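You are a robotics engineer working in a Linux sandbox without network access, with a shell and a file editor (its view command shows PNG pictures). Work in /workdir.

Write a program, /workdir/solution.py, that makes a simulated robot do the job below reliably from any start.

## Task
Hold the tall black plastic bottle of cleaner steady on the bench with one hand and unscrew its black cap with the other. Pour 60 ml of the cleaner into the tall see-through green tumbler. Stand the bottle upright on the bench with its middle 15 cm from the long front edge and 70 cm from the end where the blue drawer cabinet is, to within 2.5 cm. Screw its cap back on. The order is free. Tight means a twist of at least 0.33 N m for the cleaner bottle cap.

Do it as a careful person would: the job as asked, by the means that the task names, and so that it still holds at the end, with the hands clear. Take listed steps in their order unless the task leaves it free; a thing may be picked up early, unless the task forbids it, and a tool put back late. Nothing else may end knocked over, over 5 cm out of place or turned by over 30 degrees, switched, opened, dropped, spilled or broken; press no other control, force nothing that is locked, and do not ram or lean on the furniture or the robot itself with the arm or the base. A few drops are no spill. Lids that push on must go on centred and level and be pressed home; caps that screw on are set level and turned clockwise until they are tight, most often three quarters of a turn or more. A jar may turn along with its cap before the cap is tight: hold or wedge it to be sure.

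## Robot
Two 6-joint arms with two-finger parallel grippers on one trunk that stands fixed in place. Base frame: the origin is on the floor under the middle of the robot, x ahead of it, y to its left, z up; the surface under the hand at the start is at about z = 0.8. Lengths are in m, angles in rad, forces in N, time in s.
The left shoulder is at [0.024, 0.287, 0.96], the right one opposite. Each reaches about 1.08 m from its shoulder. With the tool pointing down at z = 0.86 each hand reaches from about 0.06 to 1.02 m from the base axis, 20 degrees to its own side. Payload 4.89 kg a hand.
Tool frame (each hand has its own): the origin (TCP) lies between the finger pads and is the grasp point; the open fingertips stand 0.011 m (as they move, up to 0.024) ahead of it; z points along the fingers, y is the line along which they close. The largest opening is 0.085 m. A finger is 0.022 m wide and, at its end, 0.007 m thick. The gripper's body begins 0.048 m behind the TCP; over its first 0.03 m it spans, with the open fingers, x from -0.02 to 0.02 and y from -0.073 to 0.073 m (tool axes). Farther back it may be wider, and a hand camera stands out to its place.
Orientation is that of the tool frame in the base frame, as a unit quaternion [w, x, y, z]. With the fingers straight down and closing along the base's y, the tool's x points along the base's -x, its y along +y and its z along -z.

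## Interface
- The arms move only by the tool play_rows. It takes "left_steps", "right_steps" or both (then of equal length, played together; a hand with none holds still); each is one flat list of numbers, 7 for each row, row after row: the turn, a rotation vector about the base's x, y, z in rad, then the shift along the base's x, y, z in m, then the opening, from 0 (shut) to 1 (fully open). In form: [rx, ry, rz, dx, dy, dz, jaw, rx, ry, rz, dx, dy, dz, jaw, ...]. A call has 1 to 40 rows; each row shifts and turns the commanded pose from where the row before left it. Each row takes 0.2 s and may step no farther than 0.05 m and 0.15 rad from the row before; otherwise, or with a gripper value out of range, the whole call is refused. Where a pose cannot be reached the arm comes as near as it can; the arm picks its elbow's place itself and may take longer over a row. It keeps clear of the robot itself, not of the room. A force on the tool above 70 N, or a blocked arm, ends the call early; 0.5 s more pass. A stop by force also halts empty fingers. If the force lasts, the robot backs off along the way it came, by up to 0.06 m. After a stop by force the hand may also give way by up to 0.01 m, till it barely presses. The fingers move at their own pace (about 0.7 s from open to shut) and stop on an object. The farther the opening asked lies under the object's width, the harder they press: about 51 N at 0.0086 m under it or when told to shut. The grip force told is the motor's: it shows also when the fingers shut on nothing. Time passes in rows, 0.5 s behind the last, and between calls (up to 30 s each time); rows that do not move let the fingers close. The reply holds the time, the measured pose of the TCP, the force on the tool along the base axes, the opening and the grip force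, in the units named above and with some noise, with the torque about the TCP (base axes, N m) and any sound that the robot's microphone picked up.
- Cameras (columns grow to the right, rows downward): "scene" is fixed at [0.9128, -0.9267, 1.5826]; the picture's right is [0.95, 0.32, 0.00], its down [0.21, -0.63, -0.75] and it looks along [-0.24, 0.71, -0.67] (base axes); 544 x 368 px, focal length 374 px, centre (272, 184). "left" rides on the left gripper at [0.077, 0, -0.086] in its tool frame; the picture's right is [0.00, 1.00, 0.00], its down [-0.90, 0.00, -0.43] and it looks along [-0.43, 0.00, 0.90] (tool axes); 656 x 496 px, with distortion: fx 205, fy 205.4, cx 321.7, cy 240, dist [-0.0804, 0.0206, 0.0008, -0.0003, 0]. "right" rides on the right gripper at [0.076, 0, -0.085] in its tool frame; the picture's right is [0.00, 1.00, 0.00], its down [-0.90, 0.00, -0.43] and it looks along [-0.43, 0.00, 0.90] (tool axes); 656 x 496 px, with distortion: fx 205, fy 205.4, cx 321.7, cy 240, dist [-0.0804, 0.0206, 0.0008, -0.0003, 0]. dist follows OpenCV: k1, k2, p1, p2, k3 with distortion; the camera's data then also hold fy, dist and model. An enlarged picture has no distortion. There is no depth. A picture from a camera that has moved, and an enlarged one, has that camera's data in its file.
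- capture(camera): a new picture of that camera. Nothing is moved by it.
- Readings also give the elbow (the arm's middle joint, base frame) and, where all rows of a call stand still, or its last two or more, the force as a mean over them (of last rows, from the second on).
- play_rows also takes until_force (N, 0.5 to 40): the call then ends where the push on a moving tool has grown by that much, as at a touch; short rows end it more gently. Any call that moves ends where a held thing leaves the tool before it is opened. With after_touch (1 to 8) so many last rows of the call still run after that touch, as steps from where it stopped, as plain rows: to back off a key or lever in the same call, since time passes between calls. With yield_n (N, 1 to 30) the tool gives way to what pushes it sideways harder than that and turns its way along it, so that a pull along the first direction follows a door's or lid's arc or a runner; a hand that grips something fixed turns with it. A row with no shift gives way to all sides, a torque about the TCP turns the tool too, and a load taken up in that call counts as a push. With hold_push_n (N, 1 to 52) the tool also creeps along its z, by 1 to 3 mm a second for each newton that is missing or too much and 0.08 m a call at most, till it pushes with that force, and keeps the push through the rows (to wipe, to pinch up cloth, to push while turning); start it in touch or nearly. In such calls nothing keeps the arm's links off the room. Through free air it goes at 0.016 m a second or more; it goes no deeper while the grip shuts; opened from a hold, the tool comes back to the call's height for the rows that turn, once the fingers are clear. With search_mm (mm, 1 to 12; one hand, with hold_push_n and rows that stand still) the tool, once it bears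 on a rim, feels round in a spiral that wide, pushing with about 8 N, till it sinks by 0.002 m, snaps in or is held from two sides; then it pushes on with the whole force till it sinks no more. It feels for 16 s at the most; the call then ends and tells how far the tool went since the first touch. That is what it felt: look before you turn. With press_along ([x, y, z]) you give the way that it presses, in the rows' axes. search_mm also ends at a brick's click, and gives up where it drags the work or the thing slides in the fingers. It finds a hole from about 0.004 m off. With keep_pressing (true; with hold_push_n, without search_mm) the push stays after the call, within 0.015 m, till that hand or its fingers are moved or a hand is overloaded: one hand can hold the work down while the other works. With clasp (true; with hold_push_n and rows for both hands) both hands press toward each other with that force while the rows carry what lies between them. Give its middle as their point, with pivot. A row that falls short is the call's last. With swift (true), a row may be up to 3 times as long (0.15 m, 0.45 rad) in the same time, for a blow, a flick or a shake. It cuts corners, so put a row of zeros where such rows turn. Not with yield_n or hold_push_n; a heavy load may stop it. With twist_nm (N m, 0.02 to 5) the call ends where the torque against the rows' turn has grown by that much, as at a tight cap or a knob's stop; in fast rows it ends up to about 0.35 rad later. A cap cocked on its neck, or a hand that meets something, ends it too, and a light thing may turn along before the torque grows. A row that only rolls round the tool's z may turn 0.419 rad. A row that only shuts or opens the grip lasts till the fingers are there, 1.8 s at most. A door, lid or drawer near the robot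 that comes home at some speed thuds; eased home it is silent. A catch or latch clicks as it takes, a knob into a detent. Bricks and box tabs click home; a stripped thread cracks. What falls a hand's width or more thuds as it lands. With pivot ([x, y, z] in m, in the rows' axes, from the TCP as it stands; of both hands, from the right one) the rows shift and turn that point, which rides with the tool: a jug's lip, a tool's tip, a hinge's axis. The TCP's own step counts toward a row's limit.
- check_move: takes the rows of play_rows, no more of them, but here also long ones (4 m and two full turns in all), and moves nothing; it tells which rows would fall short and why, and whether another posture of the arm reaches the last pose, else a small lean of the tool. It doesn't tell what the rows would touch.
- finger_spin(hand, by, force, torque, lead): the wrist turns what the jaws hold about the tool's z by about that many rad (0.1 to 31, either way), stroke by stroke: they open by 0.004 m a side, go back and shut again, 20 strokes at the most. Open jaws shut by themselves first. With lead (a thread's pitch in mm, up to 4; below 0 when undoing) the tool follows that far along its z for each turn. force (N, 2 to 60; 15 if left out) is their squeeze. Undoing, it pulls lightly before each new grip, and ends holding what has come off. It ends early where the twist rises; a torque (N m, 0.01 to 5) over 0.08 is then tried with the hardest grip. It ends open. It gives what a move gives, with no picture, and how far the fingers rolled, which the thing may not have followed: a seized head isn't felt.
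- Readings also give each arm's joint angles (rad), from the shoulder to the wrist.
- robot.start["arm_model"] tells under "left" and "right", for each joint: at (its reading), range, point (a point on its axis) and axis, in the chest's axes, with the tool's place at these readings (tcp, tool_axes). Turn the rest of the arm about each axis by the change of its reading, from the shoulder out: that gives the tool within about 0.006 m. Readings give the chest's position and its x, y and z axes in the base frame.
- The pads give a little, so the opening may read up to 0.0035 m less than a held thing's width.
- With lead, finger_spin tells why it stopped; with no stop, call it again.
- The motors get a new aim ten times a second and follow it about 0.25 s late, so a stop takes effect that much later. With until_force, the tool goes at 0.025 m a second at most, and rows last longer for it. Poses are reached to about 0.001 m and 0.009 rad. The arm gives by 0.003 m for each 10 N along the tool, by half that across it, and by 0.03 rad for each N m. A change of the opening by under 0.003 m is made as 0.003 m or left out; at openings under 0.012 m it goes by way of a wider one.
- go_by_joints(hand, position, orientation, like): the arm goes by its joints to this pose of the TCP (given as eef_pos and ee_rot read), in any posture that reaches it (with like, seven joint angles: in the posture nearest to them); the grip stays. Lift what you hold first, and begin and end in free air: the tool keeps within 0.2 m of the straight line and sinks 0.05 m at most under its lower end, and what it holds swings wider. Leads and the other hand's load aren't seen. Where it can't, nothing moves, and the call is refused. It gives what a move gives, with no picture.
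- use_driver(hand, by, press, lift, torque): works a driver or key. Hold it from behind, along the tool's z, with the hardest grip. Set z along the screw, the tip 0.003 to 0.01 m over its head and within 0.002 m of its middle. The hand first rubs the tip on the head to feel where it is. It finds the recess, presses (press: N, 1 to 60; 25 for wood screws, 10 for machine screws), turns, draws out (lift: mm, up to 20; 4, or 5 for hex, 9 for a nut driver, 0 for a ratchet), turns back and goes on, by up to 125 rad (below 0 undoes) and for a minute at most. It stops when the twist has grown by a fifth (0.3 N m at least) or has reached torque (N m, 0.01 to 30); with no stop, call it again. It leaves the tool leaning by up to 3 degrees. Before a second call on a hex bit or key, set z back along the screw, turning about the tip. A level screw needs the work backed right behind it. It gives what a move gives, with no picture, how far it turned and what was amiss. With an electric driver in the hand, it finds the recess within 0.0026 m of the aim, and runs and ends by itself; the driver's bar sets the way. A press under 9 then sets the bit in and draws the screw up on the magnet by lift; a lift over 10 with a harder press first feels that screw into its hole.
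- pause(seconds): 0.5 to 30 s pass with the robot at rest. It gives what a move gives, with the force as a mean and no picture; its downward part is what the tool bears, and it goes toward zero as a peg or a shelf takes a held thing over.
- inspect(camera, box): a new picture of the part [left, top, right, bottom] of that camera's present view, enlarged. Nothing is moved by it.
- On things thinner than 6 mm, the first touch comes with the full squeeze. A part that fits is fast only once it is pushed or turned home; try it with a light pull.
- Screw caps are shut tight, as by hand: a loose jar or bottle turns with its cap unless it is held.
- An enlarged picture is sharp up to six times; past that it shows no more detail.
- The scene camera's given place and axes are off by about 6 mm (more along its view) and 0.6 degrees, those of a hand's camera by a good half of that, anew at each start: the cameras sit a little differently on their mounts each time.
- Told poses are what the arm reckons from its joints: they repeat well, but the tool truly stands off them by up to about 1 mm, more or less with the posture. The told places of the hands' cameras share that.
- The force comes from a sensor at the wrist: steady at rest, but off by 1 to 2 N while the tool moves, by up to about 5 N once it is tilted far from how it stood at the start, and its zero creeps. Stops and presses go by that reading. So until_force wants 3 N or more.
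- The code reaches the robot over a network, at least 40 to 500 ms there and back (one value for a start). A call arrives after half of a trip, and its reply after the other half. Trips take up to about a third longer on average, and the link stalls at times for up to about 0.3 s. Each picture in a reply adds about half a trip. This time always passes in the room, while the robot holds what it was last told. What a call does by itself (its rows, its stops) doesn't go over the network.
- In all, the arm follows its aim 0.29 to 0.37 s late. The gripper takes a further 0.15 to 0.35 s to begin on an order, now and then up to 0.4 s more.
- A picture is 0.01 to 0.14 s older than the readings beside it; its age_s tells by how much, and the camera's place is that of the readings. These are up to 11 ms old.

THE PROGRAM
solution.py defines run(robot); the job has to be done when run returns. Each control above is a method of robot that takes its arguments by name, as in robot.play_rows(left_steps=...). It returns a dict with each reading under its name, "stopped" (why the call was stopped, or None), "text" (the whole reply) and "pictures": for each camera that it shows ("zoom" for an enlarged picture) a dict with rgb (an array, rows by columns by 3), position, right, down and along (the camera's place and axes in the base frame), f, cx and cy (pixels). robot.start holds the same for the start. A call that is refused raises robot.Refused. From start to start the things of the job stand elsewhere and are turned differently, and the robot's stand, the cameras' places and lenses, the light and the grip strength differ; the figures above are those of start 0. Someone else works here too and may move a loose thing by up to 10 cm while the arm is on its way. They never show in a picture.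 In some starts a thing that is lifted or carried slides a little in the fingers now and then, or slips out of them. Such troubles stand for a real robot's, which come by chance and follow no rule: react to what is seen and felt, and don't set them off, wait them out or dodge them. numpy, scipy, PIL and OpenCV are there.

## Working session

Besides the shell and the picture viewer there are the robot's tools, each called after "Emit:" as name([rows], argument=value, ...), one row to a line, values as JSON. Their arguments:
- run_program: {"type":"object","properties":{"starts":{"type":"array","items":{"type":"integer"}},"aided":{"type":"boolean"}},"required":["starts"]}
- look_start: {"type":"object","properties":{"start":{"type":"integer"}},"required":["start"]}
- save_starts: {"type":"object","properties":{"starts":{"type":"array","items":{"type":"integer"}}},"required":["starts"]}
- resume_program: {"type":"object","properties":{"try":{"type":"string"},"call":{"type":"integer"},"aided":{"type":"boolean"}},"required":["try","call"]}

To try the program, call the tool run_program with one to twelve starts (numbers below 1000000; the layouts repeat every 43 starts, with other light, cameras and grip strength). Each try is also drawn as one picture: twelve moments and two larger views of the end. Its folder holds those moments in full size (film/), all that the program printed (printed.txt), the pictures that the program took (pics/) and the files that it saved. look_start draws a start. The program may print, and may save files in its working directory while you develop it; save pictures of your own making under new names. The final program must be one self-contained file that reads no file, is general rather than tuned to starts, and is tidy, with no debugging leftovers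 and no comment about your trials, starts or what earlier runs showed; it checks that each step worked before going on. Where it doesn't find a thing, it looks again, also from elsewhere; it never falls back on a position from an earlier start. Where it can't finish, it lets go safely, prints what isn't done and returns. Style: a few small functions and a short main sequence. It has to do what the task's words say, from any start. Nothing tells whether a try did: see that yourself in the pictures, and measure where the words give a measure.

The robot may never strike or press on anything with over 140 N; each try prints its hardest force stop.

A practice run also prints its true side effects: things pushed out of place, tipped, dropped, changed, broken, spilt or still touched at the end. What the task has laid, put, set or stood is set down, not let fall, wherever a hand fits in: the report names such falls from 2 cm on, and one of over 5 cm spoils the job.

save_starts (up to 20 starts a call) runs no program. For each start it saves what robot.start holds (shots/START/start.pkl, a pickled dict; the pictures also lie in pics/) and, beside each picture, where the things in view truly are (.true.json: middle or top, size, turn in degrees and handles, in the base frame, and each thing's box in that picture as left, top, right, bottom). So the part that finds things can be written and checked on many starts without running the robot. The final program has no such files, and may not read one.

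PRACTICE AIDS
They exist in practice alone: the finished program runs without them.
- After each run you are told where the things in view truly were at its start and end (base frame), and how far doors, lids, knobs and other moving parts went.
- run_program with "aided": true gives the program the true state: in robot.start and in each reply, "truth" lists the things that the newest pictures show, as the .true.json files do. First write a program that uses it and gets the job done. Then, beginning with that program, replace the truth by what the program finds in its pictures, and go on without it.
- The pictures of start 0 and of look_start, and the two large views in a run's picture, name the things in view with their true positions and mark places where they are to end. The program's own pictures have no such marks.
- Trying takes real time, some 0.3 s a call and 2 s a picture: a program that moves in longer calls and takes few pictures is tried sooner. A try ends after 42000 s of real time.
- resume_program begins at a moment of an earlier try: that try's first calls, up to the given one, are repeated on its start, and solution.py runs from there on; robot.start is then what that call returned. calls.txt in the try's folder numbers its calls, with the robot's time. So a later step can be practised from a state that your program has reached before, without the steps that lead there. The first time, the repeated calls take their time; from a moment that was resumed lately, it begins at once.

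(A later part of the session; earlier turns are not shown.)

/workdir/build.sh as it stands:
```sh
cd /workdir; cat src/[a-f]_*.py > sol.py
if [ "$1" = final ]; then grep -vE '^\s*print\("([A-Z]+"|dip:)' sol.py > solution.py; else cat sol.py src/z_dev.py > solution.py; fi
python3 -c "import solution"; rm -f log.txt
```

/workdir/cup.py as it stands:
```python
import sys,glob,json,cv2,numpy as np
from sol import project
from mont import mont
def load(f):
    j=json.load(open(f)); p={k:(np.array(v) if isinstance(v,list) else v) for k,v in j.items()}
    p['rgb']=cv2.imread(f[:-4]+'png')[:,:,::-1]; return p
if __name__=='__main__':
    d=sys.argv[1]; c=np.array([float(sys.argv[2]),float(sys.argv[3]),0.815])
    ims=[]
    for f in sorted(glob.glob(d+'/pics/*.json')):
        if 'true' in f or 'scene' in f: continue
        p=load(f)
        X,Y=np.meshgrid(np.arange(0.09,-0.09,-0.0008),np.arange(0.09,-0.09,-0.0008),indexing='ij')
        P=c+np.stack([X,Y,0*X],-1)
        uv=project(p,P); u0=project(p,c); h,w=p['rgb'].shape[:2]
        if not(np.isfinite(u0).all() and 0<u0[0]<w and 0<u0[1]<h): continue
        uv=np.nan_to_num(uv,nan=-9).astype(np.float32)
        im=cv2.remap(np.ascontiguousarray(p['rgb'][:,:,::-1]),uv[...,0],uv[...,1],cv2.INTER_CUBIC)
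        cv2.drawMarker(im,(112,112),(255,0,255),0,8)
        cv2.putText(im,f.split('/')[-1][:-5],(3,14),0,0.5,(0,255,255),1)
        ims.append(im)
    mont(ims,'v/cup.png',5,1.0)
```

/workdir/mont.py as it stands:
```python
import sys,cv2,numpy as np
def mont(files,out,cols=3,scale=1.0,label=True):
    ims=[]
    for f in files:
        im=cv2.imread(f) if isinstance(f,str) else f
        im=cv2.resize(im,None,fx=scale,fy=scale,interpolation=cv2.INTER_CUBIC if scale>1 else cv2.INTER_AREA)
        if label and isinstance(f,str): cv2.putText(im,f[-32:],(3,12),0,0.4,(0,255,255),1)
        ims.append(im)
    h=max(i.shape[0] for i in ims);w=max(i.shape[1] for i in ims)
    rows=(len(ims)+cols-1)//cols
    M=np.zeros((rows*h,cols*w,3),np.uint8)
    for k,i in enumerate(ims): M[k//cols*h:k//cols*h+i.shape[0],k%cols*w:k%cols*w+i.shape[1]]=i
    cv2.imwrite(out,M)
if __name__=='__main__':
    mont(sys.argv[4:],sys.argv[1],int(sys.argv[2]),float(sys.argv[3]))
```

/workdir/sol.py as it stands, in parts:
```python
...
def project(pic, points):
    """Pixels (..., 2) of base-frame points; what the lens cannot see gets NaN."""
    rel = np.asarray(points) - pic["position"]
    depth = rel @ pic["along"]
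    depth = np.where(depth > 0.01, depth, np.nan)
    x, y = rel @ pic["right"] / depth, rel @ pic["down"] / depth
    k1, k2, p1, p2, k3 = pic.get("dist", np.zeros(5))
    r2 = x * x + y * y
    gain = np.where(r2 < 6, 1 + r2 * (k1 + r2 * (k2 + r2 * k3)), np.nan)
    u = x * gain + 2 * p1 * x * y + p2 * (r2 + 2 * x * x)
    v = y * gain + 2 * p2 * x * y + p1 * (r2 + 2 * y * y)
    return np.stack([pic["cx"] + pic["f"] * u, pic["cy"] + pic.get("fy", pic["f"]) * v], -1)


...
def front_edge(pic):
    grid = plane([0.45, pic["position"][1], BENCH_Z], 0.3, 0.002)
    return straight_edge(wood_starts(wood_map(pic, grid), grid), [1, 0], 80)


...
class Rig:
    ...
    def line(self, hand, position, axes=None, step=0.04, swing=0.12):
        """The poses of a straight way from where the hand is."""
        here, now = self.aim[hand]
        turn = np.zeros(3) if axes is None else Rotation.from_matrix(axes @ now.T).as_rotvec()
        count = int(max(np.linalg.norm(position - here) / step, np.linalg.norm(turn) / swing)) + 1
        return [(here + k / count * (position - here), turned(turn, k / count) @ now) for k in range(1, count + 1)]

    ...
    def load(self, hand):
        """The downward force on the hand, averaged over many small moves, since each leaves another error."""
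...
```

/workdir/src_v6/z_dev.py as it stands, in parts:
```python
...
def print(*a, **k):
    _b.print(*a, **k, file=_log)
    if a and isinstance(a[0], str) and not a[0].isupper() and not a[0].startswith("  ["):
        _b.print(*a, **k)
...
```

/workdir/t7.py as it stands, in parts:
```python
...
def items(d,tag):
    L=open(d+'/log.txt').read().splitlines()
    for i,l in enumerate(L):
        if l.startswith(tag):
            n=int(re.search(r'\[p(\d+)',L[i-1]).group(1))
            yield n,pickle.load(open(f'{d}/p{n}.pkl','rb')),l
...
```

```bash
cd /workdir; sed -n '/^def straight_edge/,/^# -* the bottle/p' src/b_vision.py; cat > e9.py <<'EOF'
import glob,cv2
from sol import *
from cup import load
from mont import mont
T={117:(0.48,-0.15),118:(0.53,-0.05),119:(0.48,-0.05),120:(0.58,-0.1),121:(0.53,-0.1),122:(0.53,0.05),123:(0.43,-0.1),124:(0.63,0),125:(0.48,0),126:(0.53,-0.05),128:(0.48,0)}
ims=[]
for s,(x,y) in T.items():
    fs=[f for f in sorted(glob.glob(f'runs/050_start{s}/pics/00[1-9]_right.json'))]
    out=[]
    for f in fs:
        p=load(f); e=front_edge(p)
        out.append(None if not e else round(1000*((e[1]-e[0][1]*(y-0.1))/e[0][0]-(x-0.14)),1))
    print(s,out,np.round(p['position'],3))
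    X,Y=np.meshgrid(np.arange(x-0.09,x-0.19,-0.0007),np.arange(y+0.05,y-0.25,-0.0007),indexing='ij')
    uv=np.nan_to_num(project(p,np.stack([X,Y,0*X+0.8],-1)),nan=-9).astype(np.float32)
    im=cv2.remap(np.ascontiguousarray(p['rgb'][:,:,::-1]),uv[...,0],uv[...,1],cv2.INTER_CUBIC)
    for c in range(0,im.shape[1],40): cv2.line(im,(c,71),(c+6,71),(0,255,0),1)
    cv2.putText(im,f"{s} {out[-1]}",(3,14),0,0.5,(0,255,255),1); ims.append(im)
mont(ims,'v/a.png',3,1.0)
EOF
python3 e9.py
```

```text
def straight_edge(points, inward, least):
    """The line that most points lie on as (normal, offset), with the normal near inward; or None."""
    if len(points) < least:
        return None
    angles = np.arctan2(inward[1], inward[0]) + np.linspace(-0.4, 0.4, 161)
    normals = np.stack([np.cos(angles), np.sin(angles)], -1)
    away = normals @ points.T
    near = np.abs(away - np.median(away, 1, keepdims=True)) < 0.004
    on = points[near[near.sum(1).argmax()]]
    if len(on) < max(least, 0.5 * len(points)):
        return None
    normal = np.linalg.svd(on - on.mean(0), full_matrices=False)[2][1]
    normal *= np.sign(normal @ inward)
    return normal, normal @ on.mean(0)


def front_edge(pic):
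    grid = plane([0.45, pic["position"][1], BENCH_Z], 0.3, 0.002)
    return straight_edge(wood_starts(wood_map(pic, grid), grid), [1, 0], 80)


def end_edge(pic, front):
    """The bench's right-hand end, where the drawer cabinet is, taken along the bare front planks."""
    grid = plane([0.5, pic["position"][1], BENCH_Z], 0.4, 0.002)
    points = wood_starts(wood_map(pic, grid).T, grid.transpose(1, 0, 2))
    behind = points @ front[0] - front[1]
    points = points[(behind > 0.01) & (behind < 0.2)]
    inward = np.array([-front[0][1], front[0][0]])
    edge = straight_edge(points, inward, 35)
    return edge and (inward, np.median(points @ inward))


# ---------------------------------------------------------------- the bottle
117 [np.float64(-14.8), np.float64(-21.5), np.float64(-12.1)] [ 0.397 -0.307  1.206]
118 [np.float64(-3.1), np.float64(-9.2), np.float64(-0.8)] [ 0.456 -0.25   1.205]
119 [np.float64(-6.3), np.float64(-10.3), np.float64(-4.8)] [ 0.402 -0.25   1.205]
120 [np.float64(-9.2), np.float64(-14.0), np.float64(-5.5)] [ 0.502 -0.253  1.206]
121 [np.float64(-12.5), np.float64(-17.9), np.float64(-10.5)] [ 0.448 -0.251  1.205]
122 [np.float64(-6.8), np.float64(-5.1)] [ 0.445 -0.249  1.205]
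123 [np.float64(-2.9), np.float64(-7.8), np.float64(-1.7)] [ 0.357 -0.253  1.206]
124 [np.float64(-10.7), np.float64(-13.0), np.float64(-6.8)] [ 0.553 -0.251  1.205]
125 [np.float64(-8.4), np.float64(-11.3), np.float64(-6.9)] [ 0.403 -0.25   1.206]
126 [np.float64(-9.9), np.float64(-16.2), np.float64(-8.8)] [ 0.448 -0.249  1.206]
128 [np.float64(-10.0), np.float64(-13.6), np.float64(-7.7)] [ 0.402 -0.249  1.206]
```

View /workdir/v/a.png

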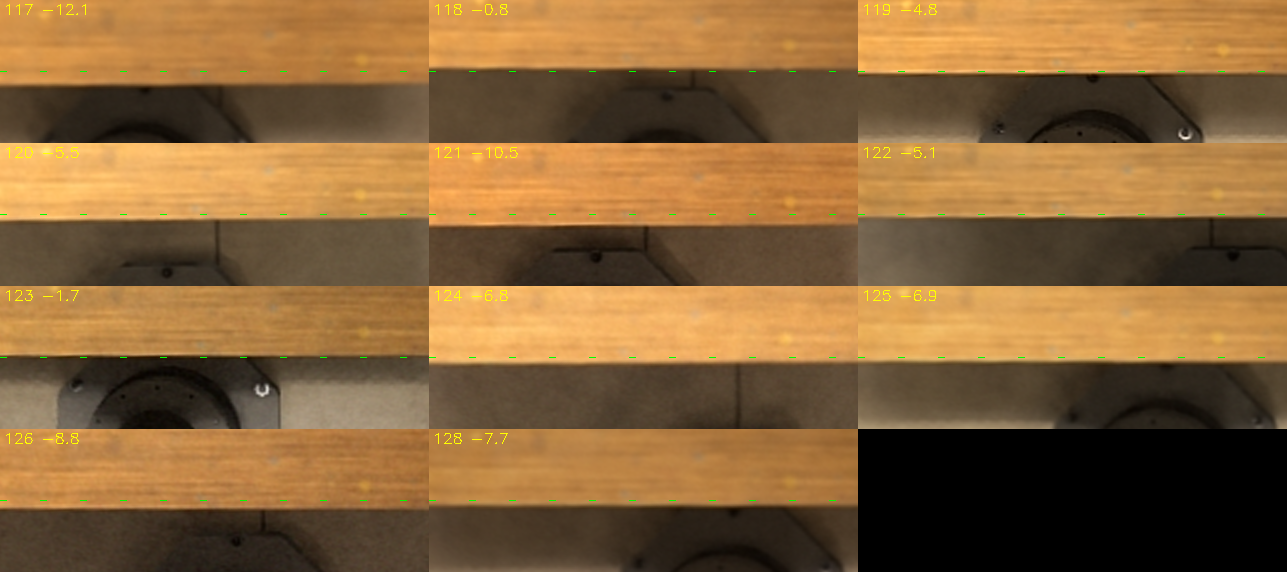

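```bash
cd /workdir; sh build.sh final; python3 lint.py; awk 'length>120{print FILENAME": "FNR": "length}' solution.py; python3 -m pyflakes solution.py 2>/dev/null; grep -n '#' solution.py | grep -v -- '-----'; sed -n '/^# -* holding it/,/^# -* the cap/p;/^# -* pouring/,$p' solution.py; cp solution.py final_v7.py; rm -rf src_v7; cp -r src src_v7
```

```text
[(16, 'reach_tumbler'), (17, 'centre_over_bottle'), (17, 'screw_on'), (18, 'turn_cap_over'), (19, 'find_goal'), (20, 'pour'), (21, 'bring_bottle'), (22, 'run')] 102
13:# The job.
18:# The things; their shapes are (radius, height over the foot).
30:# The grips: heights over the bottle's foot, and the middle of its mouth in the left tool's axes.
39:# The pour: the flow is WEIR * head ** 2, and at a smaller head than BRISK_HEAD it tends to run down the neck.
40:# Tipping over one period of the liquid's slosh keeps the stream even. The lip is held just short of the rim's middle.
# ---------------------------------------------------------------- holding it

def body_grip(foot, back=0.0):
    """The left hand's pose on the standing bottle's body, or so far back from it."""
    axes = from_side(HOLD_YAW)
    return foot + BOTTLE_HEIGHT * UP - axes @ (MOUTH + [0, 0, back]), axes


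def upright(rig):
    """Whether the left hand is turned so that a bottle in it is upright."""
    return rig.aim["left"][1][2, 0] > 0.99


def look_down(rig, shape, guess):
    """The foot of the bottle, seen from straight above; it is looked for near guess first."""
    for _ in range(5):
        move_over(rig, guess + LOOK_HEIGHT * UP)
        foot = see_bottle(rig, shape, guess)
        if foot is not None and np.linalg.norm(foot - guess) < 0.015:
            return foot
        guess = find_bottle(rig, shape) if foot is None else foot
    raise Failure("the bottle's place could not be measured")


def let_off(rig, hand):
    """Open the hand and draw it back."""
    rig.grip(hand, CAP_OPENING if hand == "right" else FULL_OPENING)
    rig.shift(hand, -0.12 * rig.aim[hand][1][:, 2], step=0.015)


def take_by_body(rig, shape, foot, within):
    """Close the left hand round the bottle, if the right camera still shows it that near foot; true if it holds."""
    rig.move("left", *body_grip(foot, 0.12), step=0.03)
    rig.move("left", *body_grip(foot, 0.07), step=0.02)
    seen = see_bottle(rig, shape, foot)
    if seen is not None and np.linalg.norm(seen - foot) < within:
        rig.move("left", *body_grip(foot), step=0.005)
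        rig.grip("left", BODY_OPENING)
        if rig.holds("left"):
            return True
        rig.grip("left", FULL_OPENING)
    rig.move("left", *body_grip(foot, 0.12), step=0.015)
    return False


def take_standing(rig, foot):
    """Take the open bottle that stands near foot with the left hand, guided by the right camera."""
    for _ in range(4):
        foot = look_down(rig, OPEN, foot)
        if take_by_body(rig, OPEN, foot, 0.005):
            return
    raise Failure("the left hand could not take the bottle")


def held_foot(rig):
    """Where the bottle's foot is, if it has not slid in the left hand."""
    here, axes = rig.aim["left"]
    return here + axes @ (MOUTH - [BOTTLE_HEIGHT, 0, 0])


def lift_bottle(rig, height):
    rig.move("left", at_height(rig.aim["left"][0], height), step=0.008)


def carry_bottle(rig, foot):
    """Carry the open bottle to over foot; along the bench's bare front it is kept low, where it cannot fall far."""
    height = LOW_Z if upright(rig) and rig.aim["left"][0][2] < LOW_Z + 0.03 else CARRY_Z
    grip, axes = body_grip(foot)
    lift_bottle(rig, height)
    rig.move("left", at_height(grip, height), axes, step=0.015, swing=0.05)


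def stand_down(rig, foot):
    """Stand the bottle at foot if it is still held; let go and take it afresh, so that it is flat on the bench."""
    try:
        if rig.holds("left"):
            cap_aside(rig, foot)
            carry_bottle(rig, foot)
            rig.feel("left", body_grip(foot)[0] - 0.02 * UP, 6)
    except Slip as slip:
        print(f"Taking the bottle again: {slip}.")
    if not upright(rig):
        raise Failure("the bottle has fallen out of the hand")
    foot = at_height(held_foot(rig), BENCH_Z)
    let_off(rig, "left")
    take_standing(rig, foot)


def stand_bottle(rig, goal):
    """Get the open bottle to stand at the goal, with the left hand on it."""
    for _ in range(5):
        if rig.holds("left") and np.linalg.norm(held_foot(rig) - goal) < 0.01:
            return
        stand_down(rig, goal)
    raise Failure("the bottle could not be stood at its place")


# ---------------------------------------------------------------- the cap
# ---------------------------------------------------------------- pouring

def pour_pose(rim, mouth, tilt, lift=0.0):
    """The left hand's pose that has the bottle's lip just over the tumbler at this tilt."""
    axes = from_side(POUR_YAW, tilt=tilt)
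    lip = rim + LIP_BACK * from_side(POUR_YAW)[:, 1] + (lip_height(tilt) + lift) * UP
    return lip - axes @ (mouth - [0, NECK_RADIUS, 0]), axes


def face_tumbler(rig, rim):
    """Carry the bottle upright to well in front of the tumbler and look for it again. Returns its rim."""
    lift_bottle(rig, CARRY_Z)
    views = [(at_height(rim + [-0.3, aside, 0], CARRY_Z), from_side(POUR_YAW)) for aside in (0, -0.12, 0.1)]
    return search_tumbler(rig, views, rim, 0.14)


def aim_lip(rig, rim, rest):
    """Bring the lip down over the tumbler by sight, at a tilt that does not pour yet. Returns rim and mouth."""
    for _ in range(4):
        mouth = MOUTH
        for lift in (0.06, 0.02):
            rig.move("left", *pour_pose(rim, mouth, rest, lift), step=0.012, swing=0.04)
            mouth = see_mouth(rig)
            seen, score = fit_rim(rig.look("left", drum(rim, 0.045, 0.06, 0.01)), rim, 0.02)
            if score < 0.33:
                break
            rim = seen
        else:
            rig.move("left", *pour_pose(rim, mouth, rest), step=0.006)
            return rim, mouth
        rim = face_tumbler(rig, rim)
    raise Failure("the lip could not be brought over the tumbler")


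def gauge(rig, rim):
    """Back away, to where the liquid's surface shines, and read the amount. A faint one has to show twice; or None."""
    faint = []
    for away in ([0, 0.05, -0.17], [0, 0.015, -0.05], [0, -0.02, 0.025]):
        rig.shift("left", from_side(POUR_YAW) @ away, step=0.015)
        rig.call("pause", seconds=3)
        level, score = read_level(rig.look("left", drum(rim, 0.032, 0.095, 0.01)), rim)
        if score > 0.36 or score > 0.24 and any(abs(level - other) < 3 for other in faint):
            return level
        faint += [level] * bool(score > 0.24)
    return None


def reach_tumbler(rig, goal, rim, rest):
    """Get the lip over the tumbler; a bottle that slips on the way is stood down and taken again."""
    abreast = np.array([goal[0] + 0.08, rim[1], BENCH_Z])
    for _ in range(5):
        try:
            if upright(rig):
                carry_bottle(rig, abreast)
                if np.linalg.norm(see_mouth(rig) - MOUTH) > 0.014:
                    raise Slip("it has slid in the left hand")
                rim = face_tumbler(rig, rim)
            return aim_lip(rig, rim, rest)
        except Slip as slip:
            print(f"Taking the bottle again: {slip}.")
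            stand_down(rig, abreast)
            cap_aside(rig, goal)
    raise Failure("the bottle keeps slipping")


def dip_bottle(rig, rim, mouth, tilts):
    """Tip the bottle about its lip through the tilts and let the liquid settle."""
    stopped = rig.play("left", [pour_pose(rim, mouth, tilt) for tilt in tilts[[0, 0, 0, *range(len(tilts))]]])
    if stopped:
        raise Failure(f"the pour was stopped: {stopped}")
    rig.call("pause", seconds=3)


def pour(rig, goal, rim, volume):
    """Pour in brisk dips; the level after each tells how full the bottle really is. Returns the amount poured."""
    rest = min(tilt_for(volume, 0) - 0.12, 1.35)
    poured, unread, most = 0.0, [rest], 33
    for _ in range(7):
        gain = outflow(volume, unread)
        if poured + gain > AMOUNT - 3.5:
            raise Failure(f"the level cannot be read, though about {poured + gain:.0f} ml should have come out")
        rim, mouth = reach_tumbler(rig, goal, rim, rest)
        tilts = plan_dip(volume - gain, rest, min(AMOUNT + 1 - poured - gain, most))
        dip_bottle(rig, rim, mouth, tilts)
        level, unread, most = gauge(rig, rim), [*unread, *tilts], 18
        if level is None:
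            continue
        if level > AMOUNT - 3.5:
            return level
        gain = max(level - poured, 1)
        volume = solve(lambda before: outflow(before, unread), gain, volume - 100, volume + 100) - gain
        poured, unread, most = level, [rest], 42
    raise Failure(f"only {poured:.0f} ml came out")


# ---------------------------------------------------------------- the job

def set_down(rig, hand):
    """Set down what the hand still holds in the air, open it and take it clear."""
    here = rig.aim[hand][0]
    if rig.holds(hand) and hand == "right":
        cap_aside(rig, at_height(here, BENCH_Z))
        rig.feel(hand, at_height(rig.aim[hand][0], BENCH_Z + 0.015), 5)
    elif rig.holds(hand) and here[2] > BENCH_Z + BODY_GRIP + 0.003:
        if not upright(rig):
            rig.move(hand, at_height(here - [0.2, 0, 0], CARRY_Z), from_side(POUR_YAW), step=0.015, swing=0.05)
        rig.feel(hand, at_height(rig.aim[hand][0], BENCH_Z + 0.03), 5)
    let_off(rig, hand)


def let_go(rig):
    for hand in ("right", "left"):
        try:
            set_down(rig, hand)
        except (Failure, rig.robot.Refused) as trouble:
            print(f"The {hand} hand could not get clear: {trouble}.")


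def leave_in_place(rig, goal):
    """Let go and see that the shut bottle stands at the goal; if not, carry it there again."""
    for _ in range(3):
        let_go(rig)
        if np.linalg.norm(look_down(rig, SHUT, goal) - goal) < 0.015:
            rig.shift("right", 0.08 * UP)
            return
        bring_bottle(rig, goal)
    raise Failure("the bottle does not stay at its place")


def run(robot):
    rig = Rig(robot)
    undone = ["unscrewing the cap", "pouring 60 ml", "screwing the cap on", "leaving the bottle at its place"]
    try:
        goal = find_goal(rig)
        rim = find_tumbler(rig, goal)
        volume = bring_bottle(rig, goal)
        unscrew(rig, goal)
        undone.remove("unscrewing the cap")
        try:
            print(f"Poured {pour(rig, goal, rim, volume):.0f} ml.")
            undone.remove("pouring 60 ml")
        except Failure as trouble:
            print(f"Trouble: {trouble}.")
        stand_and_close(rig, goal)
        undone.remove("screwing the cap on")
        leave_in_place(rig, goal)
        undone.remove("leaving the bottle at its place")
    except (Failure, robot.Refused) as trouble:
        print(f"Trouble: {trouble}.")
        let_go(rig)
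    print("Not done: " + ", ".join(undone) + "." if undone else "Done.")
```

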